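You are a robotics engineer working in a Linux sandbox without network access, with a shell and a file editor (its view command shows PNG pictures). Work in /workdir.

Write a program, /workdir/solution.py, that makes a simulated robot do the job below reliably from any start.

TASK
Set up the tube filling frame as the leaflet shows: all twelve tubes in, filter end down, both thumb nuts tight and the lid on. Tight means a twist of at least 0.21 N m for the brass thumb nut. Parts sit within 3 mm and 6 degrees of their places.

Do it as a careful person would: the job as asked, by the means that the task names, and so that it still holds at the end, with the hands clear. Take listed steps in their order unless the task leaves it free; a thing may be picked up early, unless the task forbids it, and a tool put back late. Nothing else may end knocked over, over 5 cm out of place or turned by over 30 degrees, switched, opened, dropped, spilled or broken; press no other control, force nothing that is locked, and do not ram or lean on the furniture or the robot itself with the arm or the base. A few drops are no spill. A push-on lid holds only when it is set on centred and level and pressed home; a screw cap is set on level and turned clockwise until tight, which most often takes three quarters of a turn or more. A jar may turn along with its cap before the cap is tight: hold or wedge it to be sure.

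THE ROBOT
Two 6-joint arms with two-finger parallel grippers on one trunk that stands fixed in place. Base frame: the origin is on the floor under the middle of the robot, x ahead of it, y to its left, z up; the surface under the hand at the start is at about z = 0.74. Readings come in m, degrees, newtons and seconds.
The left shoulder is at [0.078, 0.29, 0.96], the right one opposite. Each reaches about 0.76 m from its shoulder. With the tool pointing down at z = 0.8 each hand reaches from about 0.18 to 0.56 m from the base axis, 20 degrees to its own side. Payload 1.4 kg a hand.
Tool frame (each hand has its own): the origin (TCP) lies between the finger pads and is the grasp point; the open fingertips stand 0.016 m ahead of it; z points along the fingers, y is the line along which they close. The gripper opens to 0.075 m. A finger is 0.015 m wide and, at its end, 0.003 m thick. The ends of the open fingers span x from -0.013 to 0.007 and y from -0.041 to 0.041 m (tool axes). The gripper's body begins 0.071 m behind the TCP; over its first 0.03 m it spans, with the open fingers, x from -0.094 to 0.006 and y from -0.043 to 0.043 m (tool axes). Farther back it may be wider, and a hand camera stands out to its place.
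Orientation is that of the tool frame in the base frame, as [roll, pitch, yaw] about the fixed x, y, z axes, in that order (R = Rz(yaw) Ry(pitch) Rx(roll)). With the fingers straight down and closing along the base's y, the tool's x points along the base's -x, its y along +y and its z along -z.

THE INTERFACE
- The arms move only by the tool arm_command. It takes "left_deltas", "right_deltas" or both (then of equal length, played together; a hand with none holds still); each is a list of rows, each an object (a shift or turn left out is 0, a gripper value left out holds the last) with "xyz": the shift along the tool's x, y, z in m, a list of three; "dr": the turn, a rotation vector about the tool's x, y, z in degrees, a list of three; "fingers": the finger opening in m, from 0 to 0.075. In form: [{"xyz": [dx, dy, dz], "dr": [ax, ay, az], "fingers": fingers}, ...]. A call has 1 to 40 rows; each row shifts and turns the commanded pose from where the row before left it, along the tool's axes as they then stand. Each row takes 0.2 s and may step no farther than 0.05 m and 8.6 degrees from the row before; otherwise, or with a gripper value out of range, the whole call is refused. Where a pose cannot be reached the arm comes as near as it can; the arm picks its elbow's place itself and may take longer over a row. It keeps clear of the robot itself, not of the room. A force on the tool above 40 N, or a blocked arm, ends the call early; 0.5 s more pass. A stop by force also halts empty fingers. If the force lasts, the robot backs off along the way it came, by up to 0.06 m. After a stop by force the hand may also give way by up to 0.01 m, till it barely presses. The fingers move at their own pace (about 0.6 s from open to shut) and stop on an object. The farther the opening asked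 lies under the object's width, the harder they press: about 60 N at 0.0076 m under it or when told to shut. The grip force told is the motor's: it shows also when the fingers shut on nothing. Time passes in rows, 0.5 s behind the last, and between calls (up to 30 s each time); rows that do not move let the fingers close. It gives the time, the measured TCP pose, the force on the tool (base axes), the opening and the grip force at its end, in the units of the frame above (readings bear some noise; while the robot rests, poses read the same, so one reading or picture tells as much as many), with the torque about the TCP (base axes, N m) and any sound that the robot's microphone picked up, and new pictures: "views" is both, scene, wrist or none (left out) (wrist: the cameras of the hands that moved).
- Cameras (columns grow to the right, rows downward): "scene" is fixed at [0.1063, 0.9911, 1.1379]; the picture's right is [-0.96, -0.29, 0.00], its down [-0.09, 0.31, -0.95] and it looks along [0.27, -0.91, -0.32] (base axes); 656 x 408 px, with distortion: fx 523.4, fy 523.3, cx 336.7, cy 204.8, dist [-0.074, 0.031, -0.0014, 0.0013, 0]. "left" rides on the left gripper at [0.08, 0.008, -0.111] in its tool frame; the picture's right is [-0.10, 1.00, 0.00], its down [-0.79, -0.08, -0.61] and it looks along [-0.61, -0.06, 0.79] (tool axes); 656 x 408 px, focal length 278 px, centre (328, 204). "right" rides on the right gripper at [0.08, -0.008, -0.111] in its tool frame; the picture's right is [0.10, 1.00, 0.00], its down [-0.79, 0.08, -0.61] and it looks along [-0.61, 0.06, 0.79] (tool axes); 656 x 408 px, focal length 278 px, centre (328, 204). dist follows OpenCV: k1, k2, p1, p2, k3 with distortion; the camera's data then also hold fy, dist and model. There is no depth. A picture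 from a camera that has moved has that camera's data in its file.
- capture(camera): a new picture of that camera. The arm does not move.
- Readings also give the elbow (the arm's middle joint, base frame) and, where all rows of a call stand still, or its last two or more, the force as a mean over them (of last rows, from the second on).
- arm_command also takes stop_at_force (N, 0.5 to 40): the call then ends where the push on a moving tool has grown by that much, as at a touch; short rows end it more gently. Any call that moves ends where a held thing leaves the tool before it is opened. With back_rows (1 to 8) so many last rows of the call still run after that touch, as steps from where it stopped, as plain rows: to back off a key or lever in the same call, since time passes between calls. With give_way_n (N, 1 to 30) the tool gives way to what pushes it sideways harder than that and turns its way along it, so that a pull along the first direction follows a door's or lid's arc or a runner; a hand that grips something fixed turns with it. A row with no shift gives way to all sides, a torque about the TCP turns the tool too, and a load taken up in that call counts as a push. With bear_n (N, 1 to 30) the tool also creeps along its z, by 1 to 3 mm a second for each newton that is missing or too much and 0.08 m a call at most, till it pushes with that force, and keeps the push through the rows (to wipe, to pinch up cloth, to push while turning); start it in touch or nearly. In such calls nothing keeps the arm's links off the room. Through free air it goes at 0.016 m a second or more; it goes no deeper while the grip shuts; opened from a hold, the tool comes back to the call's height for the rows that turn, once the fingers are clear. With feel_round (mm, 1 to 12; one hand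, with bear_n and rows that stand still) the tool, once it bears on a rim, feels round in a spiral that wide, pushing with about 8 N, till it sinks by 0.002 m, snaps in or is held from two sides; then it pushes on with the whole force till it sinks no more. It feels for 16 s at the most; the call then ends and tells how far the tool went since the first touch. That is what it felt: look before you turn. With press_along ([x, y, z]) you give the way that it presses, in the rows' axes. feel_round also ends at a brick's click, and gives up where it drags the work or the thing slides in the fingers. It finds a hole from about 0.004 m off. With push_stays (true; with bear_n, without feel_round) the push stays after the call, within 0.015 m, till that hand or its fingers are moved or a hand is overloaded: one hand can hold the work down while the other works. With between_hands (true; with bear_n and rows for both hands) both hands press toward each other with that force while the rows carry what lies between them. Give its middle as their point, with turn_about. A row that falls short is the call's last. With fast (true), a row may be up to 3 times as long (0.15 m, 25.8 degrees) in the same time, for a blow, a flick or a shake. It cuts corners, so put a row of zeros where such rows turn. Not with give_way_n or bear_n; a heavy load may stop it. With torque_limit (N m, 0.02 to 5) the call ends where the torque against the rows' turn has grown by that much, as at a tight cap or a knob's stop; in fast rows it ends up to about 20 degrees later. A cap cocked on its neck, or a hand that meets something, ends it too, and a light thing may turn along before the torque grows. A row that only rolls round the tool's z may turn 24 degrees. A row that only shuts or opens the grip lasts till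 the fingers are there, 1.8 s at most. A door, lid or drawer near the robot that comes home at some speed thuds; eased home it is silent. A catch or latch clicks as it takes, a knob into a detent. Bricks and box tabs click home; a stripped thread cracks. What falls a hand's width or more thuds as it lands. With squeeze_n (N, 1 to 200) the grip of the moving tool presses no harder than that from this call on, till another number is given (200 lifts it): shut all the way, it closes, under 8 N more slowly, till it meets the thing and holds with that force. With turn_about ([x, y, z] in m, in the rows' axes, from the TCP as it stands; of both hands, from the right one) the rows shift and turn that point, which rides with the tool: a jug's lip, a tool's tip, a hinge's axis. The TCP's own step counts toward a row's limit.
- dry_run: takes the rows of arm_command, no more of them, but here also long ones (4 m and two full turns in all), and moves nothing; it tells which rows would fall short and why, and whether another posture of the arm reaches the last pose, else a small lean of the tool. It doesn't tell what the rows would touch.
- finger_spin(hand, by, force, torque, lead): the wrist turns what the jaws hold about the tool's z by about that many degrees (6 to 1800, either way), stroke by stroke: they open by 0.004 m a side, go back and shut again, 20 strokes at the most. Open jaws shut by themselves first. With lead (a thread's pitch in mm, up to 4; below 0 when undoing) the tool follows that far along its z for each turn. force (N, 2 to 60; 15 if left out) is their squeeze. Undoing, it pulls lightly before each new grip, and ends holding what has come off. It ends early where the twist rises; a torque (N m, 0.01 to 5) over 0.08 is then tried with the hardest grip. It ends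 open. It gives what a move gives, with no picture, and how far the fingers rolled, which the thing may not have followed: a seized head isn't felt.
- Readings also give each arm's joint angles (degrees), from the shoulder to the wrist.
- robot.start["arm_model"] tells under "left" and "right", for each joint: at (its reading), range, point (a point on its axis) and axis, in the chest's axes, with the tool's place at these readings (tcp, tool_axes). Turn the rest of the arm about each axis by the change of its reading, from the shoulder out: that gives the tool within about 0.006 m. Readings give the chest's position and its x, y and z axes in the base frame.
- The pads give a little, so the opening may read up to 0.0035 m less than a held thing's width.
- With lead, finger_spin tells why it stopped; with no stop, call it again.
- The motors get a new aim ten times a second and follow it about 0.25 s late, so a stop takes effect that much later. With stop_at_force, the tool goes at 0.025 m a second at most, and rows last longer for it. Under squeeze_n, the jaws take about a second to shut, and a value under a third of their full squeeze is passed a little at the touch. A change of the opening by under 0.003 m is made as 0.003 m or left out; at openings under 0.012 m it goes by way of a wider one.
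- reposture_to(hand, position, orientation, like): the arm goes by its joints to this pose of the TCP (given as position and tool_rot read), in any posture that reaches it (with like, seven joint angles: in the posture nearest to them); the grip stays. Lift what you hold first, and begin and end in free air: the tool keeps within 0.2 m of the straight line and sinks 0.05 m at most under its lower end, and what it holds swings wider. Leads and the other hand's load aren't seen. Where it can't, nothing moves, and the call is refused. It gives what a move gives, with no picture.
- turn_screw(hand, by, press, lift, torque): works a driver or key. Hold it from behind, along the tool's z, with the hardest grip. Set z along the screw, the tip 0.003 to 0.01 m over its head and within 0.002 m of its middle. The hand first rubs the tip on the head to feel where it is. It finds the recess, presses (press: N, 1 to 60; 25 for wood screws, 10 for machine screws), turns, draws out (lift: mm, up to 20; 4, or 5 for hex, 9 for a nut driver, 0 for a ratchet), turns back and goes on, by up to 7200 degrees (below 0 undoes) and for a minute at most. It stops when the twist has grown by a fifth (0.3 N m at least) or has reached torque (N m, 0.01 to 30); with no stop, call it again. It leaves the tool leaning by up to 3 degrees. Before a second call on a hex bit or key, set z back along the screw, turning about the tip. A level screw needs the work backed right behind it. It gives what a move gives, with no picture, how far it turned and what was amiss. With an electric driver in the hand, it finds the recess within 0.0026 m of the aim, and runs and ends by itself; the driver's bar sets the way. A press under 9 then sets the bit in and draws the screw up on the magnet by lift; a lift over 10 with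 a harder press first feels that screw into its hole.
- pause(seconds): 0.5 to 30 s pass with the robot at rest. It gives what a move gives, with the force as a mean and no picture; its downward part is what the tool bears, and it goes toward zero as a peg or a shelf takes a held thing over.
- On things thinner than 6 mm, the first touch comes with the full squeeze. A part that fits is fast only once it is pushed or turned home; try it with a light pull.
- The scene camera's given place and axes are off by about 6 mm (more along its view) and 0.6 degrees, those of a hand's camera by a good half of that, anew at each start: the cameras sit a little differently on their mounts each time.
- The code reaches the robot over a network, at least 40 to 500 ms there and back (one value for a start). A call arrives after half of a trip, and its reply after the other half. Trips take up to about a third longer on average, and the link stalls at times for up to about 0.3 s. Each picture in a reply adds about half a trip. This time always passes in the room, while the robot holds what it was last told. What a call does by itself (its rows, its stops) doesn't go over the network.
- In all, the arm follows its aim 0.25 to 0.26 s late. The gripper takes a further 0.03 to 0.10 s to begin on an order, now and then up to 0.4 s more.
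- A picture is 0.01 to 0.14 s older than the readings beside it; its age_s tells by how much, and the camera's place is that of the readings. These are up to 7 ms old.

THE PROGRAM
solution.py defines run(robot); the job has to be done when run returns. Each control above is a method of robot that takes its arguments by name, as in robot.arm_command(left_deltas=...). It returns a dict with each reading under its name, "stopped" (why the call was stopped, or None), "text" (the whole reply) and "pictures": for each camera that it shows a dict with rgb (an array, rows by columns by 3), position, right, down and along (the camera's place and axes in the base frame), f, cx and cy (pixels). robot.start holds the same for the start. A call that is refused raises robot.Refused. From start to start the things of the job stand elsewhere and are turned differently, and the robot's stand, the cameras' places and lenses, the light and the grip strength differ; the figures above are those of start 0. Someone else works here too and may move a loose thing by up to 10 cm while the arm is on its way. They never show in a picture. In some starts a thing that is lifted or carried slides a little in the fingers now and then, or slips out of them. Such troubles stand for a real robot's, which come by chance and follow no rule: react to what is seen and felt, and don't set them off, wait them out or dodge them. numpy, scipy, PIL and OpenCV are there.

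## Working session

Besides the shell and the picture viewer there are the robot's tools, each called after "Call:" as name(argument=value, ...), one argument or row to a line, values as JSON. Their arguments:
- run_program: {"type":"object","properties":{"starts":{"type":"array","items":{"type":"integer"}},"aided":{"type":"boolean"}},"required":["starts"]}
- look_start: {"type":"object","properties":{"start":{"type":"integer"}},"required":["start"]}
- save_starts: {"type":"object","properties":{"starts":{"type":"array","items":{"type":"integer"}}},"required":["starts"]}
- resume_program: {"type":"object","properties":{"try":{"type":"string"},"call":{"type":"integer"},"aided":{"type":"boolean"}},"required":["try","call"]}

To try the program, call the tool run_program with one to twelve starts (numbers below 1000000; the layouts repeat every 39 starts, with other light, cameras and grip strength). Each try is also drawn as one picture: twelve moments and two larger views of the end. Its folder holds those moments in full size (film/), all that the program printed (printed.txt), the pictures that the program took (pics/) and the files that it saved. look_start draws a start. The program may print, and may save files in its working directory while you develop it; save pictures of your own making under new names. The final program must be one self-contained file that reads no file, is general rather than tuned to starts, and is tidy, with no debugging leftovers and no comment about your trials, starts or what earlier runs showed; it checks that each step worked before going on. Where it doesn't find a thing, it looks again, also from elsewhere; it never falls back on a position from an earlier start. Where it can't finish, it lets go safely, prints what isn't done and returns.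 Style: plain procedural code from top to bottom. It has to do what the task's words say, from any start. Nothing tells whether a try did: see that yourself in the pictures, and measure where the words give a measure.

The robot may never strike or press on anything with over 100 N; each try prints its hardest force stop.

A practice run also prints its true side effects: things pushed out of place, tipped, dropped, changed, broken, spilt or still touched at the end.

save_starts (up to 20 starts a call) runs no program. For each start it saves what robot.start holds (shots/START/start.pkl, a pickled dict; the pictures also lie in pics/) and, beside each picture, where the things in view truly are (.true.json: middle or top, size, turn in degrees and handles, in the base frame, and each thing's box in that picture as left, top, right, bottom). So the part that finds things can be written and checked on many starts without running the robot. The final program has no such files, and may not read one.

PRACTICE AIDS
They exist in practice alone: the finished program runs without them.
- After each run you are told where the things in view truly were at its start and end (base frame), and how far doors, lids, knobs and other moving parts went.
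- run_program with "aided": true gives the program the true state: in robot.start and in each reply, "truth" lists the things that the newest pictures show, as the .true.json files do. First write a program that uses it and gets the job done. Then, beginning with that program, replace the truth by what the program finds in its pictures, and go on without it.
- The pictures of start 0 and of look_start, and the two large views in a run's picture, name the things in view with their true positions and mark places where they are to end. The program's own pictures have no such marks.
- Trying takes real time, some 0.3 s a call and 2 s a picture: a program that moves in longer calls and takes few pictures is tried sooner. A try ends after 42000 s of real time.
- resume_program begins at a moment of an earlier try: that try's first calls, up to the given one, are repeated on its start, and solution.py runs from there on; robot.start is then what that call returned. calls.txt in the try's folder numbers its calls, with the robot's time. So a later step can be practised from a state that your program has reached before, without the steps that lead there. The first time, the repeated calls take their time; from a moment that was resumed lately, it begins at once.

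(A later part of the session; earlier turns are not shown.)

```bash
cd /workdir; cat src/d_move.py src/f_watch.py
```

```text
# ---------------------------------------------------------------- moving

FRICTION = np.array([0.03, 0.22, 0.1, 0.4, 0.36, 0.45]) * DEG
STIFFNESS = np.array([80, 80, 80, 10, 10, 10])
ELBOW_SCATTER = 0.22 * DEG


def pointing(x, y, z, yaw, tilt=0, lean=0):
    """A tool pose with the fingers down, tilted away from the camera and leaning toward one finger (degrees)."""
    return shift(x, y, z) @ turn(2, yaw * DEG) @ turn(1, (180 - tilt) * DEG) @ turn(0, lean * DEG)


def control(name, **arguments):
    try:
        note_readings(getattr(S["robot"], name)(**arguments))
    except S["robot"].Refused as refusal:
        raise RuntimeError(f"the robot refuses: {refusal}") from refusal
    return S["reply"]


def command(hand, aims, fingers=None, look=False, **options):
    """Send rows that lead the commanded pose through these joint readings."""
    for start in range(0, len(aims), 40):
        poses = link_frames(hand, np.vstack([S["aim"][hand], aims[start:start + 40]]))[6]
        steps = [to_step(step) for step in inverse(poses[:-1]) @ poses[1:]]
        rows = [dict(xyz=(step[3:] / 1000).round(7).tolist(), dr=(step[:3] / DEG).round(5).tolist()) for step in steps]
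        if fingers is not None and start == 0:
            rows[0]["fingers"] = fingers / 1000
        views = "wrist" if look and start + 40 >= len(aims) else "none"
        reply = control("arm_command", **{hand + "_deltas": rows}, views=views, **options)
        S["aim"][hand] = aims[start:start + 40][-1]
        if reply["stopped"] or "out of reach" in reply["text"]:
            S["aim"][hand], S["slack"][hand], S["bias"][hand] = S["joints"][hand], np.zeros(6), np.zeros(6)
            if not reply["stopped"]:
                # as after a stop, make the commanded pose the measured one
                control("reposture_to", hand=hand, position=reply[hand + "_position"],
                        orientation=reply[hand + "_tool_rot"], like=reply[hand + "_joint angles"])
            raise RuntimeError(reply["stopped"] or "out of reach")
    return picture(hand, reply["pictures"]) if look else None


def picture(hand, pictures=()):
    if hand not in pictures:
        pictures = S["robot"].capture(camera=hand)["pictures"]
    return make_view(hand, pictures[hand])


def set_fingers(hand, opening, rows=2, look=False, **options):
    return command(hand, np.tile(S["aim"][hand], (rows, 1)), opening, look, **options)


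def timed(hand, leg, speed):
    """One posture for each row of a leg, easing in and out."""
    poses = link_frames(hand, leg)[6]
    turns = np.arccos((((poses[1:, :3, :3] * poses[:-1, :3, :3]).sum((1, 2)) - 1) / 2).clip(-1, 1))
    gaps = np.maximum(length(np.diff(poses[:, :3, 3], axis=0)) / speed, turns / (min(7.5, 0.4 * speed) * DEG))
    gaps = np.maximum(gaps, abs(np.diff(leg, axis=0)).max(1) / (8 * DEG))
    progress = np.r_[0, np.cumsum(gaps + 1e-9)]
    for count in itertools.count(1):
        paces = np.minimum(1, np.minimum(np.arange(count) + 1, count - np.arange(count)) / 3)
        if paces.sum() >= progress[-1]:
            marks = np.cumsum(paces) / paces.sum() * progress[-1]
            return np.array([np.interp(marks, progress, column) for column in leg.T]).T


def drive(hand, readings, bias=None, rest=1, **options):
    """Move through joint readings, the first being the present ones, aiming ahead of the joints' friction.

    The aim keeps its present offset from the readings, unless another is given for the end.
    """
    offset, slack, aims = S["aim"][hand] - S["slack"][hand] - readings[0], S["slack"][hand], []
    offsets = np.linspace(offset, offset if bias is None else bias, len(readings))
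    for before, after, offset in zip(readings, readings[1:], offsets[1:]):
        slack = np.where(abs(after - before) > 0.01 * DEG, FRICTION * np.sign(after - before), slack)
        aims.append(after + offset + slack)
    S["slack"][hand] = slack
    return command(hand, np.array(aims + aims[-1:] * rest), **options)


def droop(hand, joints):
    """How far the aim has to lie beyond these readings to bear the hand's load."""
    return -gravity_torques(hand, joints, loads(hand)) / STIFFNESS


def learn_bias(hand):
    """At rest in free air, note how far the readings stay behind the aim."""
    lag = S["aim"][hand] - S["slack"][hand] - S["joints"][hand] - droop(hand, S["joints"][hand])
    S["bias"][hand] = (S["bias"][hand] + lag.clip(-3 * DEG, 3 * DEG)) / 2


def follow(hand, legs, speeds=40, afresh=False, **options):
    """Move along legs of true joint angles at so many mm a row. Afresh, the aim sheds what a touch has added."""
    angles = np.vstack([legs[0][:1]] + [timed(hand, *each) for each in zip(legs, np.broadcast_to(speeds, len(legs)))])
    if joint_room(hand, angles).min() < min(-4 * DEG, joint_room(hand, angles[0]) - 3 * DEG):
        raise RuntimeError(f"the {hand} arm can't reach there")
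    readings = np.array([readings_at(hand, each) for each in angles])
    return drive(hand, readings, S["bias"][hand] + droop(hand, readings[-1]) if afresh else None, **options)


def slide(hand, goal, speed=12, **options):
    """Move the tool straight to a pose."""
    return follow(hand, [straight(hand, tool(hand), goal)], speed, **options)


def travel(hand, goal, opening=None, look=False):
    """Move the tool to a pose by a free way, slowly near things. The fingers change their opening only in free air."""
    legs = route(hand, goal, S["opening"][hand] if opening is None else max(opening, S["opening"][hand]))
    legs = [(leg, speed) for leg, speed in zip(legs, [24] + [30 if children(hand) else 42] * (len(legs) - 2) + [16])
            if abs(leg[-1] - leg[0]).max() > 0.02 * DEG]
    if opening is not None and abs(opening - S["opening"][hand]) > 2 and len(legs) > 1:
        follow(hand, *zip(legs.pop(0)), rest=0)
    if not legs:
        return set_fingers(hand, opening, look=look)
    view = follow(hand, *zip(*legs), True, rest=2, fingers=opening, look=look)
    learn_bias(hand)
    return view


def rise(hand, look=False):
    """Take the hand and its load up into free air."""
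    return travel(hand, above(hand, tool(hand), S["opening"][hand]), look=look)


def levers(hand, point):
    """How a point of the tool moves with each joint."""
    pose, jacobian = true_tool(hand, S["joints"][hand])
    twists = jacobian[:, ARM_SLOT[hand]][:, OFFSET]
    return np.cross(twists[:3].T, apply(pose, point)).T + twists[3:]


def bear(hand, force, point=(0, 0, 0)):
    """Stay in place and push with a force in N, by aiming as far beyond as the soft joints give."""
    joints = S["joints"][hand]
    bias = S["bias"][hand] + droop(hand, joints) + force @ levers(hand, point) / 1000 / STIFFNESS
    drive(hand, np.tile(joints, (6, 1)), bias)


def creep(hand, point, miss):
    """Shift a point of the tool a little in free air, sparing the sticky wrist joints."""
    if S["reply"][hand + "_contact_force"][2] > 10:
        raise RuntimeError(f"the {hand} hand has met something")
    arm = levers(hand, point)[:, :3]
    change = np.pad(np.linalg.solve(arm.T @ arm + 25 ** 2 * np.eye(3), arm.T @ miss), (0, 3))
    if abs(change).max() > 15 * DEG:
        raise RuntimeError(f"the {hand} hand is far from its aim")
    drive(hand, S["joints"][hand] + np.linspace(0, change, 2 + int(length(miss) / 4)), rest=0)


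def settle(hand, goal, point=(0, 0, 0), within=1.0, turned=1.5):
    """Correct the tool till a point of it is where the goal has it. Gives whether it was there already.

    The elbow comes to rest somewhere else after every move, so its share of the miss is only partly made up for.
    """
    for attempt in range(5):
        miss, scatter = apply(goal, point) - apply(tool(hand), point), ELBOW_SCATTER * levers(hand, point)[:, 2]
        weighted = np.linalg.solve(within ** 2 * np.diag([1, 1, 4]) + np.outer(scatter, scatter), miss)
        if length(to_step(inverse(tool(hand)) @ goal)[:3]) > turned * DEG and attempt < 3:
            slide(hand, goal, 4, rest=2)
        elif miss @ weighted > 1:
            creep(hand, point, 0.9 * miss - 0.35 * scatter * (scatter @ weighted))
        else:
            return attempt == 0
    return False


def park(hand):
    goal = pointing(230, 440 * SIDE[hand], 270, 35 * SIDE[hand])
    if length(tool(hand)[:3, 3] - goal[:3, 3]) > 40:
        travel(hand, goal)


# ---------------------------------------------------------------- looking

# x, y, z, yaw, tilt and lean of the left hand; the right one mirrors them
SURVEY = ((290, 130, 245, -5, 0, 0), (440, 110, 215, -20, 18, 0), (480, 330, 215, -70, 15, -12),
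          (520, 380, 215, 15, 22, 0), (340, 230, 215, 60, 0, 10), (280, 440, 235, -10, -6, 0))


def fit_all(view, names):
    view["shares"].update({name: fit(view, name) for name in list(names)})


def missing():
    return [name for name in PARTS[:10] if name not in S["pose"]]


def pin_room(name):
    """Pictures tell only how things lie to each other. Take one part's pose as given, lest all drift off the map."""
    jacobian = where_with_jacobian(name)[1]
    cross = S["cov"] @ jacobian.T
    shrink(cross, jacobian @ cross, np.diag(spread((90, 90, 0.1), (0.7, 0.7, 100)) ** -2))


def survey():
    """Look over the table with both hands, find all parts and learn the errors of the arms."""
    S["ground"] = with_robot(160)
    for hand in SIDE:
        fit(make_view(hand, S["robot"].start["pictures"][hand]), hand)
    for hand in SIDE:
        fit(set_fingers(hand, 0, 5, look=True, squeeze_n=10), hand)
    prior, views = remember(), []
    park("right")
    for hand, side in SIDE.items():
        for x, y, z, yaw, tilt, lean in SURVEY[::side]:
            views.append(travel(hand, pointing(x, side * y, z, side * yaw, tilt, side * lean), look=True))
        park(hand)
    for number, play in enumerate((8, 4, 1, 1)):
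        S["fits"].clear()
        for view in views:
            age_filter(view["hand"], np.inf, play)
            fit_all(view, S["pose"])
            for name in missing():
                if name in ("block", "pad", "lid", "base") and number < 3:
                    note_camera(view)
                    detect([view], name)
            note_camera(view)
        if number == 2:
            map_table(views)
            for name, _ in itertools.product(missing(), range(3)):
                if name not in S["pose"]:
                    detect(views, name)
        else:
            solve_afresh(views, prior, max(1, play / 2))
    map_table(views)
    for name in children(None)[:1]:
        pin_room(name)


# ---------------------------------------------------------------- keeping track of the parts

SURE = 0.6
TABLE_MIDDLE = np.array([480.0, 50, 0])


def rest_poses(name):
    """The ways a part can lie on the table, the proper one first."""
    return [np.eye(4)]


def bulk(view, name):
    """Of a part and the long parts on it, those that a picture should show, the plainest first."""
    members = [name] + [child for child in children(name) if child in LONG_PARTS]
    return sorted((member for member in members if view["shares"][member] is not None),
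                  key=view["weights"].get, reverse=True)


def agreement(view, name):
    """The share of their edges that fit."""
    weights = np.array([view["weights"][member] for member in bulk(view, name)])
    return weights @ [view["shares"][member] for member in bulk(view, name)] / max(weights.sum(), 1)


def refit(view, name, deviations, frame=None):
    """Fit a part that may have shifted a little."""
    before, shares, needed = remember(), dict(view["shares"]), max(0.66, agreement(view, name) + 0.1)
    loosen(name, deviations, frame)
    plainest = bulk(view, name)[0]
    share = fit(view, plainest, search=True)
    if (share or 0) >= SURE:
        fit_all(view, [member for member in family(name) if member != plainest])
        view["shares"][plainest] = share
        if agreement(view, name) >= needed:
            return True
    S.update(before)
    view["shares"] = shares
    return False


def observe(view):
    """Correct the filter by a picture. Notes which parts it shows in their places, and which it should have shown."""
    held = children("left") + children("right")
    for name in held:
        loosen(name, spread(0.25, 0.25))
    fit_all(view, S["pose"])
    if 0 <= max(-1 if share is None else share for share in view["shares"].values()) < SURE:
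        view.update(picture(view["hand"]))
        fit_all(view, S["pose"])
    note_camera(view)
    for name in children(None) + held:
        pose, share = where(name), agreement(view, name)
        if share >= SURE or not bulk(view, name):
            continue
        if name in held:
            if not refit(view, name, spread(4, 4)):
                refit(view, name, spread((2, 14, 2), (6, 1, 6)), tool(S["parent"][name]) @ shift(0, 0, 6))
        elif length(pose[:3, 3] - view["camera"][:3, 3]) < 520 and not refit(view, name, on_table(3, 4)):
            if share < 0.4 and detect([view], name, resting(name), pose[:2, 3], 130):
                fit_all(view, family(name))
            elif share < 0.35:
                S["doubted"].add(name)
    view["hidden"] = {name for name, share in view["shares"].items() if share is None}
    view["shown"] = {name for name, share in view["shares"].items() if max(share or 0, agreement(view, name)) >= SURE}
    S["doubted"] -= view["shown"]
    return view


def resting(name):
    """How a part on the table lies, without its place and heading."""
    pose = where(name)
    return min(rest_poses(name), key=lambda rest: length(rest[2, :3] - pose[2, :3]))


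def viewpoint(hand, points, owners, across):
    """A free pose from which this hand's camera has these points near and in plain sight, and its cost.

    It looks across a given direction if it can, and stays where it is unless another place is clearly better.
    """
    random, maps, count = S["random"], obstacles(), 1500
    centre = points.mean(0)
    yaws = azimuth(hand, shift(*centre)) / DEG + random.uniform(-85, 85, count)
    poses = pointing(0, 0, 0, yaws, random.uniform(-25, 50, count))
    rays = unit(np.c_[random.uniform((-0.8, -0.55), (0.8, -0.12), (count, 2)), np.ones(count)])
    poses[:, :3, 3] = centre - apply(poses @ S["mount"][hand], (rays * random.uniform(200, 520, (count, 1)))[:, None])[:, 0]
    poses[0] = tool(hand)
    cameras, angles = poses @ S["mount"][hand], true_joints(hand, poses)
    local, sights = apply(inverse(cameras), points), centre - cameras[:, :3, 3]
    right, down = (local[..., :2] / np.maximum(local[..., 2:], 1)).transpose(2, 0, 1)
    framed = (abs(right) < 1.1) & (down > -0.68) & (down < np.minimum(0.7 * abs(right) - 0.1, 0.4))
    costs = length(sights) / 100 + 8 * (1 - framed.mean(1)) + pose_costs(hand, poses) + 0.3 * length(angles - angles[0])
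    if across is None:
        costs += random.uniform(0, 0.7, count) + 3 * (length(poses[:, :3, 3] - poses[0, :3, 3]) < 30)
    else:
        costs += 5 * (unit(sights) @ unit(across)) ** 2 - 0.7 * (np.arange(count) == 0)
    chosen = np.argsort(costs)[:400]
    chosen = chosen[(costs[chosen] < IMPOSSIBLE) & (arm_gap(hand, angles[chosen]) > 75 - 12 * (chosen == 0))]
    chosen = chosen[(crowding(hand, angles[chosen], hand_points(hand, 0), maps, 2) == 0) | (chosen == 0)][:40]
    centres, found = balls(OTHER[hand], angles_now(OTHER[hand])), [(np.inf, None)]
    for i in chosen:
        sight = np.linspace(cameras[i, :3, 3], points, 15)[:-2]
        covered = (length(sight[:, :, None] - centres) < 0.8 * BALL_RADII).any((0, 2))
        faces = occluders(cameras[i])
        faces = [each[~np.isin(faces[2] // 10, [PARTS.index(name) for name in owners])] for each in faces]
        covered |= hidden(faces, local[i], np.full(len(points), -1))
        found.append((costs[i] + 8 * covered.mean(), poses[i]))
    return min(found, key=lambda each: each[0])


def look_at(points, owners=(), hands=SIDE, across=None):
    """Take a picture of some points with the free hand that sees them better."""
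    options = [(*viewpoint(hand, points, owners, across), hand) for hand in hands if not children(hand)]
    _, pose, hand = min(options, key=lambda option: option[0])
    if pose is None:
        raise RuntimeError("no place to look from")
    return observe(picture(hand) if np.allclose(pose, tool(hand)) else travel(hand, pose, 0, look=True))


def look_at_part(name, hands=SIDE):
    return look_at(apply(where(name), part_points(name)[::11]), family(name), hands)


def forget(name):
    for member in family(name)[::-1]:
        S["last"][member] = where(member)[:3, 3]
        del S["pose"][member], S["parent"][member]
        S["doubted"].discard(member)


def confirm(name):
    """Look at a part, twice if need be. One that doesn't show is given up, unless it carries others."""
    if any(name in look_at_part(name)["shown"] for _ in range(2)):
        return True
    if not children(name):
        forget(name)
    return False


def search(name):
    """Find a part that isn't where it was thought to be: near its last place first, then all over the table."""
    centre, views = where(name)[:3, 3] if name in S["pose"] else S["last"].get(name, TABLE_MIDDLE), []
    support = SEATS[kind(name)][0] if kind(name) in SEATS else None
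    for seat in seat_poses(name) if support == "base" or support and seated(support) else ():
        if length(seat[:2, 3] - centre[:2]) < 20:
            set_pose(name, support, seat, spread(0.5, (0.5, 0.5, 2)))
            if confirm(name):
                return
    for radius in (60, 110, 110, 160, 220, 300, 700, 700, 700, 700, 700, 700):
        spots = GRID[::10, ::10][(S["inland"][::10, ::10] > 0)]
        spots = spots[length(spots[:, :2] - centre[:2]) < max(radius, length(spots[:, :2] - centre[:2]).min() + 60)]
        middle = spots[S["random"].integers(len(spots))] if radius > 150 else spots.mean(0)
        views = views[-5:] + [look_at(spots[length(spots - middle) < 120])]
        for rest in rest_poses(name):
            if len(views) > 1 and detect(views, name, rest, centre[:2], radius + 60) and confirm(name):
                return
    raise RuntimeError(f"the {kind(name)} is nowhere to be seen")


def locate(name):
    """Make sure of where a part is."""
    if not confirm(name):
        search(name)


def clear_doubts():
    for name in PARTS:
        if name not in S["pose"]:
            search(name)
    for name in standing():
        if name in S["doubted"] and (name != "rack" or children(name)):
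            locate(name)
```

```bash
cd /workdir; cat src/e_plan.py
```

```text
# ---------------------------------------------------------------- grasps and seats

IMPOSSIBLE = 20
WIDTH = {"base": 8, "pad": 56, "block": 56, "tray": 56, "tube": 8, "sleeve": 22, "nut": 28.5, "lid": 20}
OPENING = {"base": 32, "pad": 75, "block": 75, "tray": 75, "tube": 22, "sleeve": 40, "nut": 46, "lid": 40}
# what a part rests on in the frame, at which places and height, and how far it goes down to get there
SEATS = {
    "pad": ("base", [(0, 0)], 16, POST_TOP - 16),
    "block": ("base", [(0, 0)], 24, POST_TOP - 24),
    "tube": ("block", BLOCK_HOLES, 0, 30),
    "sleeve": ("base", [(x, 0) for x in POSTS], 54, POST_TOP - 54),
    "tray": ("base", [(0, 0)], 125, POST_TOP - 125),
    "nut": ("base", [(x, 0) for x in POSTS], 141, POST_TOP - 141),
    "lid": ("tray", [(0, 0)], 17.5, 6),
}
YAWS = np.arange(0, 360, 15)
PINCH_OPENING = 26


def gripping(x, lowest, yaw, tilt, lean=0):
    """A tool pose with the pads about a point this far ahead of a part's middle, and the lower tip at this height."""
    pose = pointing(0, 0, 0, 0, tilt, lean)
    tips = apply(pose, corners((-5, -39, 16), (7, 39, 16)))
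    return turn(2, yaw * DEG) @ shift(x - 6 * pose[0, 2], -6 * pose[1, 2], lowest - tips[:, 2].min()) @ pose


def grasp_table(part):
    """The tool's poses on a part as it takes it and as it then holds it, and what each grasp costs."""
    tilts = (-8, 0, 9, 18, 27, 36, 44)
    rows = {
        "tube": [(0, 72, 0, t, 0, abs(t - 16) / 20) for t in (10, 16, 23, 30, 36, 42, 47)],
        "sleeve": [(-3, np.clip(1.3 * t, 38, 52), 0, t, 0, abs(t - 20) / 30) for t in (0, 10, 20, 30, 40, 50, 58, 68)],
        "nut": [(-2.5, 15.5, 0, t, 0, abs(t - 10) / 25) for t in (0, 10, 20, 30, 40, 49, 56)],
        "lid": [(-2, 12.5, yaw, t, 0, t / 40) for yaw in YAWS[:12] for t in (0, 15, 30, 42, 53)],
        "pad": [(x, 1.5, 0, t, 0, abs(t) / 40 + abs(x) / 70) for x in (2, -30, -58) for t in tilts],
        "block": [(x, 6 - abs(lean) / 4, 0, t, lean, abs(t) / 40 + abs(x) / 30 + abs(lean) / 8)
                  for x in (2, -25) for t in tilts for lean in (0, -8, 8, -15, 15)],
        "tray": [(x, 2.5, 0, t, lean, abs(t) / 40 + abs(x) / 30 + abs(lean) / 6)
                 for x in (0, -35) for t in tilts for lean in (0, -9, 9)],
    }[part]
    taking = np.array([gripping(*row[:5]) for row in rows])
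    return taking, taking @ turn(0, -np.array(rows)[:, 4] * DEG), np.array(rows)[:, 5]


GRASPS = {part: grasp_table(part) for part in SEATS}


def symmetries(name):
    return turn(2, (YAWS if kind(name) in ("tube", "sleeve", "nut") else np.array([0, 180])) * DEG)


def spun(name, poses, grasps):
    """Tool poses for part poses, by grasp and by the turns that leave the part the same."""
    return poses[..., None, None, :, :] @ (symmetries(name) @ grasps[:, None])


def pose_costs(hand, poses, opening=0, maps=None):
    """What tool poses cost for being near the joints' limits, near postures that failed, and near things in the maps."""
    angles = true_joints(hand, poses)
    room = joint_room(hand, angles) / DEG
    costs = np.where(room > 0, 1.5 * ramp(room, 16, 0) ** 2, IMPOSSIBLE - room / 4)
    costs += 0.15 * abs(angles[..., 4:]).sum(-1)
    for failed_hand, posture in S["failures"][1:]:
        costs += 2 * (failed_hand == hand) * ramp(length(angles - posture), 25 * DEG, 10 * DEG)
    if maps is not None and (room > 0).any():
        points = hand_points(hand, opening)
        touching, near = (crowding(hand, angles[room > 0], points, maps, level) for level in (0, 1))
        costs[room > 0] += IMPOSSIBLE * (touching > 0) + np.minimum(near / 60, 2)
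    return costs


def table_costs(hand, name, poses, grasps, maps=None):
    """The cost of taking a part from, or setting it on, these poses; by pose, grasp and turn."""
    tools = spun(name, poses, grasps)
    lifted = shift(0, 0, 30 if kind(name) == "tube" else 15) @ tools
    return np.maximum(pose_costs(hand, tools, OPENING[kind(name)], maps), pose_costs(hand, lifted))


def seat_costs(hand, name, seats, grasps, maps):
    """The cost of seating a part, by seat, grasp and turn, and how far above its seat it has to be let go."""
    tools, depth = spun(name, seats, grasps), SEATS[kind(name)][3]
    sliding = kind(name) in ("pad", "block", "sleeve")
    drops = np.arange(0, 61, 6) if sliding else np.array([8 * (name in TUBES)])
    costs = np.array([pose_costs(hand, shift(0, 0, drop) @ tools, OPENING[kind(name)], maps) + drop / 25
                      for drop in drops])
    return costs.min(0) + pose_costs(hand, shift(0, 0, depth + 10) @ tools), drops[costs.argmin(0)]


def free_seats(name):
    """The places in the frame that are still open to a part. For a tube, those farthest from the hand come first."""
    support, places, height, _ = SEATS[kind(name)]
    taken = [S["pose"][other][:2, 3] for other in children(support) if kind(other) == kind(name) and other != name]
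    seats = np.array([shift(x, y, height) for x, y in places if all(length(spot - (x, y)) > 10 for spot in taken)])
    if kind(name) == "tube":
        distances = length((where(support) @ seats)[:, :3, 3] - SHOULDER[nearer_hand("rack")][:3, 3])
        return seats[[distances.argmax()]]
    return seats


def seat_poses(name):
    """The free seats in the room, also where the part below isn't in the frame yet."""
    support = SEATS[kind(name)][0]
    if support == "base" or seated(support):
        return where(support) @ free_seats(name)
    return where("base") @ shift(0, 0, SEATS[support][2]) @ free_seats(name)


def seated(name):
    return S["parent"].get(name) == SEATS[kind(name)][0]


def nearer_hand(name):
    return "left" if where(name)[1, 3] > 0 else "right"


def in_batches(rate, items):
    """Rate many items a few at a time, which spares memory."""
    return np.concatenate([rate(items[i:i + 200]) for i in range(0, len(items), 200)])


def best(costs):
    return np.unravel_index(costs.argmin(), costs.shape)


def pick_costs(name, maps):
    taking, _, costs = GRASPS[kind(name)]
    return {hand: table_costs(hand, name, where(name), taking, maps) + costs[:, None] for hand in SIDE}


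def grasp_poses(name, grasp, spin):
    """The tool's pose on a part as it takes it and as it then holds it."""
    return [symmetries(name)[spin] @ poses[grasp] for poses in GRASPS[kind(name)][:2]]


def holds_on(name):
    """The tool's pose on a held part as it is and as it was meant to be, and whether these are nearly the same."""
    holds = np.array([inverse(S["pose"][name]), S["hold"][name]])
    return holds, (abs(to_step(inverse(holds[1]) @ holds[0])) < spread(6, 7)).all()


def direct_plan(name):
    """The cheapest way to take a part straight to its seat: cost, hand and grasp."""
    maps, holding, plans = obstacles(), GRASPS[kind(name)][1], []
    for hand, picks in pick_costs(name, maps).items():
        costs = picks + seat_costs(hand, name, seat_poses(name), holding, maps)[0].min((0, 2))[:, None]
        plans.append((costs.min(), hand, grasp_poses(name, *best(costs))))
    return min(plans, key=lambda plan: plan[0])


def grasp_costs(name):
    return {hand: GRASPS[kind(name)][2] for hand in SIDE}


def onward_costs(name):
    """For each hand and grasp, the cost of seating a part that has been taken."""
    _, holding, costs = GRASPS[kind(name)]
    maps = obstacles([name])
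    return {hand: costs + seat_costs(hand, name, seat_poses(name), holding, maps)[0].min((0, 2)) for hand in SIDE}


def outline_points(name):
    _, _, _, _, half_x, half_y, _, _ = SOLIDS[kind(name)][0]
    return lattice((-half_x, -half_y, 0), (half_x, half_y, 0), 18)


def stage_plan(name, holds, onward, keep_clear=None):
    """The best spot on the table to set a part on: cost, hand, number of the hold, and the part's pose there.

    For each hand, holds gives the tool's poses on the held part and their costs.
    """
    taking, maps = GRASPS[kind(name)][0], obstacles([name])
    blocked = (part_heights(standing([name])) > 0) | (S["ground"] > 0)
    room = distance_from(blocked if keep_clear is None else blocked | keep_clear)
    yaws = np.arange(0, np.pi, np.pi / 18) if len(symmetries(name)) == 2 else np.zeros(1)
    spots = flat(*np.meshgrid(np.arange(200, 720, 18), np.arange(-600, 720, 24), yaws)).reshape(-1, 4, 4)
    index = cells(apply(spots, outline_points(name)))
    gaps, inland = room[index].min(1), S["inland"][index].min(1)
    extra = 2 * ramp(gaps, 65, 15) ** 2 + 2 * ramp(inland, 30, -10) ** 2 + length(spots[:, :2, 3] - where(name)[:2, 3]) / 600
    spots, extra = (each[(gaps > 16) & (inland > (-10 if len(yaws) > 1 else 12))] for each in (spots, extra))

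    def rate(chosen, maps):
        sets = [(hand, table_costs(hand, name, spots[chosen], poses, maps) + costs[:, None])
                for hand, (poses, costs) in holds.items() if len(poses)]
        takes = [(table_costs(hand, name, spots[chosen], taking[costs <= costs.min() + 4], maps).min(2)
                  + costs[costs <= costs.min() + 4]).min(1) for hand, costs in onward.items()]
        return sets, extra[chosen] + np.min([costs.min((1, 2)) for _, costs in sets], 0) + 0.5 * np.min(takes, 0)

    plans = [(np.inf, None, None, None)]
    if not len(spots) or not any(len(poses) for poses, _ in holds.values()):
        return plans[0]
    totals = in_batches(lambda chosen: rate(chosen, None)[1], np.arange(len(spots)))
    for spot in np.argsort(totals)[:150]:
        if totals[spot] + 0.5 > min(plan[0] for plan in plans):
            break
        sets, total = rate([spot], maps)
        hand, costs = min(sets, key=lambda each: each[1].min())
        if costs.min() < IMPOSSIBLE:
            _, hold, spin = best(costs)
            plans.append((total[0], hand, hold, spots[spot] @ symmetries(name)[spin]))
    return min(plans, key=lambda plan: plan[0])


def relay_plan(name, onward, keep_clear=None):
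    """The cheapest way to move a part to a better spot: cost, hand and grasp."""
    holding, picks = GRASPS[kind(name)][1], pick_costs(name, obstacles())
    usable = {hand: np.argsort(costs.min(1))[:min(8, (costs.min(1) < IMPOSSIBLE).sum())] for hand, costs in picks.items()}
    holds = {hand: (holding[grasps], picks[hand].min(1)[grasps]) for hand, grasps in usable.items()}
    cost, hand, hold, _ = stage_plan(name, holds, onward, keep_clear)
    if hand is None:
        return cost, None, None
    grasp = usable[hand][hold]
    return cost, hand, grasp_poses(name, grasp, picks[hand][grasp].argmin())


def pinch_plan(name):
    """How to pinch a far nut by its rim: cost, hand, the tool's pose about the nut, and the stretch to bring it in."""
    maps, plans = obstacles([name]), [(IMPOSSIBLE, None, None, None)]
    for hand, slant, roll, distance in itertools.product(SIDE, (0, -15, 15, -30, 30), (-90, 90), (45, 70, 100)):
        yaw = azimuth(hand, where(name)) / DEG + slant
        way = np.array([np.cos(yaw * DEG), np.sin(yaw * DEG)])
        hold = pointing(*-6 * way, 20, yaw, 69) @ turn(2, roll * DEG) @ shift(-1, 0, -16)
        poses = shift(*-np.outer(way, np.linspace(0, distance + 25, 5))) @ upright(name) @ hold
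        cost = pose_costs(hand, poses, PINCH_OPENING, maps).max() + abs(slant) / 30 + 100 / distance
        plans.append((cost, hand, hold, -distance * way))
    return min(plans, key=lambda plan: plan[0])


# ---------------------------------------------------------------- towing

# the height of a post's top, or of the mouth of a post hole
TOW_HEIGHT = {"base": POST_TOP, "pad": 8, "block": 30, "tray": 9}
TOW_STEP = 12


def station_costs(poses):
    """How well the frame could be put together with the base at these poses."""
    def least(hand, x, z, tools, costs):
        return (pose_costs(hand, (poses @ shift(x, 0, z))[:, None] @ np.array(tools)) + costs).min(1)

    def either(name, *arguments):
        return np.min([least(hand, *arguments) + 3 * (hand != nearer_hand(name)) for hand in SIDE], 0)

    tilts, height = np.repeat([0, 10, 20, 27], 2), POST_TOP + 32
    along = [pointing(0, 0, 0, yaw, tilt) for yaw, tilt in zip([0, 180] * 4, tilts)]
    slants = np.repeat([8, 24, 42], 12)
    round_about = [pointing(0, 0, 0, yaw, tilt) for yaw, tilt in zip(np.tile(YAWS[::2], 3), slants)]
    costs = 2 * either("pad", 0, height, along, np.minimum(tilts, 8) / 8 + tilts / 40)
    costs += either("tray", 0, height, along, tilts / 40)
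    for x in POSTS:
        costs += np.min([least(hand, x, height + 10, round_about, (slants / 30) ** 2) for hand in SIDE], 0)
        reach = np.min([length((poses @ shift(x) - SHOULDER[hand])[:, :2, 3]) for hand in SIDE], 0)
        costs += (np.maximum(reach - 490, 0) / 45) ** 2
        costs += least(nearer_hand("rack"), 0.7 * x, 160, round_about, abs(slants - 26) / 15)
    inland = S["inland"][cells(apply(poses, outline_points("base")))].min(1)
    gaps = distance_from(part_heights(["rack"]) > 0)[cells(apply(poses, outline_points("base")))].min(1)
    return costs + 3 * ramp(inland, 20, -25) ** 2 + 4 * ramp(gaps, 70, 10) ** 2


def tow_poses(name):
    """Tool poses for towing, about the point towed, and their costs."""
    if name == "base":
        rows = [(-54 / np.cos(tilt * DEG), yaw, tilt) for yaw in YAWS for tilt in (12, 24, 35, 45, 55)]
        return np.array([pointing(0, 0, *row) for row in rows]), abs(np.array(rows)[:, 2] - 30) / 30
    slants = list(itertools.product((24, 34, 45), (0, 25, 45))) + [(34, 53), (24, 59)]
    rows = [(yaw, tilt, lean) for yaw in YAWS for tilt, size in slants for lean in {size, -size}]
    costs = abs(np.array(rows)[:, 1] - 36) / 30 + abs(np.array(rows)[:, 2]) / 20
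    return np.array([pointing(0, 0, 0, *row) for row in rows]) @ shift(-7, 0, -16), costs


def tow_hold(name, start, end, maps):
    """The best way to hold a part while a point of it is towed: cost, hand, and the tool's pose at the start."""
    poses, costs = tow_poses(name)
    points = np.linspace(start, end, 2 + int(length(end - start) / 45))
    costs = costs + 1.2 * (1 + poses[:, :2, 2] @ unit(end - start) / length(poses[:, :2, 2]))
    tools, plans = shift(*points.T, TOW_HEIGHT[name])[:, None] @ poses, [(np.inf, None, None)]
    for hand in SIDE:
        rough = costs + pose_costs(hand, tools).max(0)
        chosen = np.argsort(rough)[:min(40, (rough < IMPOSSIBLE).sum())]
        if len(chosen):
            fine = costs[chosen] + pose_costs(hand, tools[:, chosen], OPENING["base"] * (name == "base"), maps).max(0)
            plans.append((fine.min(), hand, tools[0, chosen[fine.argmin()]]))
    return min(plans, key=lambda plan: plan[0])


def tow_step(name, states, posts, ways):
    """Where parts (x, y, yaw) get to as the point at a post is towed a step. The base rides on its far end."""
    axes = np.c_[np.cos(states[:, 2]), np.sin(states[:, 2])]
    trail = 215 if name == "base" else 155
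    yaws = states[:, 2] + np.sign(posts) * (axes[:, 0] * ways[:, 1] - axes[:, 1] * ways[:, 0]) * TOW_STEP / trail
    points = states[:, :2] + posts[:, None] * axes + TOW_STEP * ways
    return np.c_[points - posts[:, None] * np.c_[np.cos(yaws), np.sin(yaws)], yaws]


def tow_plan(name, goal_costs, proven):
    """Up to four tows that bring a part to a good pose, and the loose parts that are in their way.

    A tow is its post, its way, and the part's states along it. A plan counts once its last pose is proven.
    """
    maps = obstacles()
    loose = [other for other in children(None) if other not in (name, "rack", "base")
             and min(costs.min() for costs in pick_costs(other, maps).values()) < IMPOSSIBLE]
    room = distance_from((part_heights(standing(loose + family(name))) > 0) | (S["ground"] > 0))
    owners = sum((distance_from(part_heights([other]) > 0) < (38 if name == "base" else 20)) << i
                 for i, other in enumerate(loose)) + np.zeros(GRID_SHAPE, int)
    tolls = np.array([sum(1.5 + (other in LONG_PARTS) for i, other in enumerate(loose) if hit >> i & 1)
                      for hit in range(1 << len(loose))])
    outline, pose, reach = outline_points(name), where(name), 715 if name == "base" else 750
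    needed = min(18, room[cells(apply(pose, outline))].min() - 1)
    beam = [(0.0, np.r_[pose[:2, 3], heading(pose)], 0, [])]
    plans = [(goal_costs(pose[None])[0], 0, [])]
    for _ in range(4):
        origins, posts, angles = (each.ravel() for each in np.meshgrid(range(len(beam)), POSTS, YAWS * DEG))
        ways, hits = np.c_[np.cos(angles), np.sin(angles)], np.array([each[2] for each in beam])[origins]
        paths, alive, ends = [np.array([each[1] for each in beam])[origins]], np.ones(len(origins), bool), []
        reached, least_inland = np.ones((2, len(origins)), bool), -np.inf
        for step in range(22):
            poses = flat(*paths[-1].T)
            points, index = (poses @ shift(posts))[:, :2, 3], cells(apply(poses, outline))
            for i, hand in enumerate(SIDE):
                away = points - SHOULDER[hand][:2, 3]
                reached[i] &= (length(away) < reach) & (length(away) > 240) & ((unit(away) * ways).sum(1) < 0.4)
            pulled = ((points - poses[:, :2, 3]) * ways).sum(1) > -45
            inland = S["inland"][index].min(1)
            alive &= reached.any(0) & pulled & (room[index].min(1) > needed) & (inland > least_inland)
            least_inland = np.maximum(least_inland, np.minimum(-12, inland - 3))
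            hits = hits | np.bitwise_or.reduce(owners[index], 1) * (step > 1)
            ends += [(i, step, hits[i]) for i in np.flatnonzero(alive) if step > 1 and step % 2 == 0]
            paths.append(tow_step(name, paths[-1], posts, ways))
        if not ends:
            break
        paths, (tows, steps, hits) = np.array(paths), np.array(ends).T
        states = paths[steps, tows]
        spent = np.array([each[0] for each in beam])[origins[tows]] + 1 + steps * TOW_STEP / 300
        order = np.argsort(spent + tolls[hits])
        order = order[np.unique((states[order] / (14, 14, 0.13)).round(), axis=0, return_index=True)[1]]
        totals = spent[order] + tolls[hits[order]] + in_batches(goal_costs, flat(*states[order].T))
        ranked = [(total, i, beam[origins[tows[i]]][3] + [(posts[tows[i]], ways[tows[i]], paths[:steps[i] + 1, tows[i]])])
                  for total, i in sorted(zip(totals, order))]
        plans += [(total, hits[i], moves) for total, i, moves in ranked[:300]]
        varied = np.unique([(states[i] / (45, 45, 0.35)).round() for _, i, _ in ranked], axis=0, return_index=True)[1]
        beam = [(spent[i], states[i], hits[i], moves) for _, i, moves in (ranked[k] for k in sorted(varied)[:45])]
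    return first_sound_plan(name, sorted(plans, key=lambda plan: plan[0]), loose, proven)


def tow_ends(post, path):
    return (flat(*path[[0, -1]].T) @ shift(post))[:, :2, 3]


def first_sound_plan(name, plans, loose, proven):
    """Of plans in the order of their cost, the best whose tows a hand can make."""
    spaces, holds, found = {}, {}, (np.inf, [], [])
    for cost, hit, moves in plans[:400]:
        if cost + 1 > found[0]:
            break
        blockers = [other for i, other in enumerate(loose) if hit >> i & 1]
        if hit not in spaces:
            spaces[hit] = obstacles(family(name) + blockers)
        for post, _, path in moves:
            key = (hit, post, path.tobytes())
            if cost < found[0]:
                holds[key] = holds.get(key) or tow_hold(name, *tow_ends(post, path), spaces[hit])[0]
                cost += holds[key] / 2 if holds[key] < IMPOSSIBLE else np.inf
        if cost < found[0]:
            cost += proven(flat(*moves[-1][2][-1]) if moves else where(name), spaces[hit])
        if cost < found[0]:
            found = (cost, moves, blockers)
    return found[1:]


def fetch_plan(name):
    """Tows that bring a flat part to where a hand can take it."""
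    (taking, _, own), onward = GRASPS[kind(name)], onward_costs(name)
    later = {hand: np.minimum(costs, own + 3 + min(each.min() for each in onward.values()))
             for hand, costs in onward.items()}

    def costs(poses, maps=None):
        return np.min([(table_costs(hand, name, poses, taking, maps).min(-1) + later[hand]).min(-1) for hand in SIDE], 0)

    def proven(pose, maps):
        cost = costs(pose, maps)
        return cost - costs(pose) if cost < IMPOSSIBLE else np.inf

    return tow_plan(name, costs, proven)


def swept(name, moves, margin):
    """The part of the table that a part covers along its tows, with a margin."""
    area = np.zeros(GRID_SHAPE, bool)
    for _, _, path in moves:
        area[cells(apply(flat(*path.T), outline_points(name)))] = True
    return distance_from(area) < margin
```

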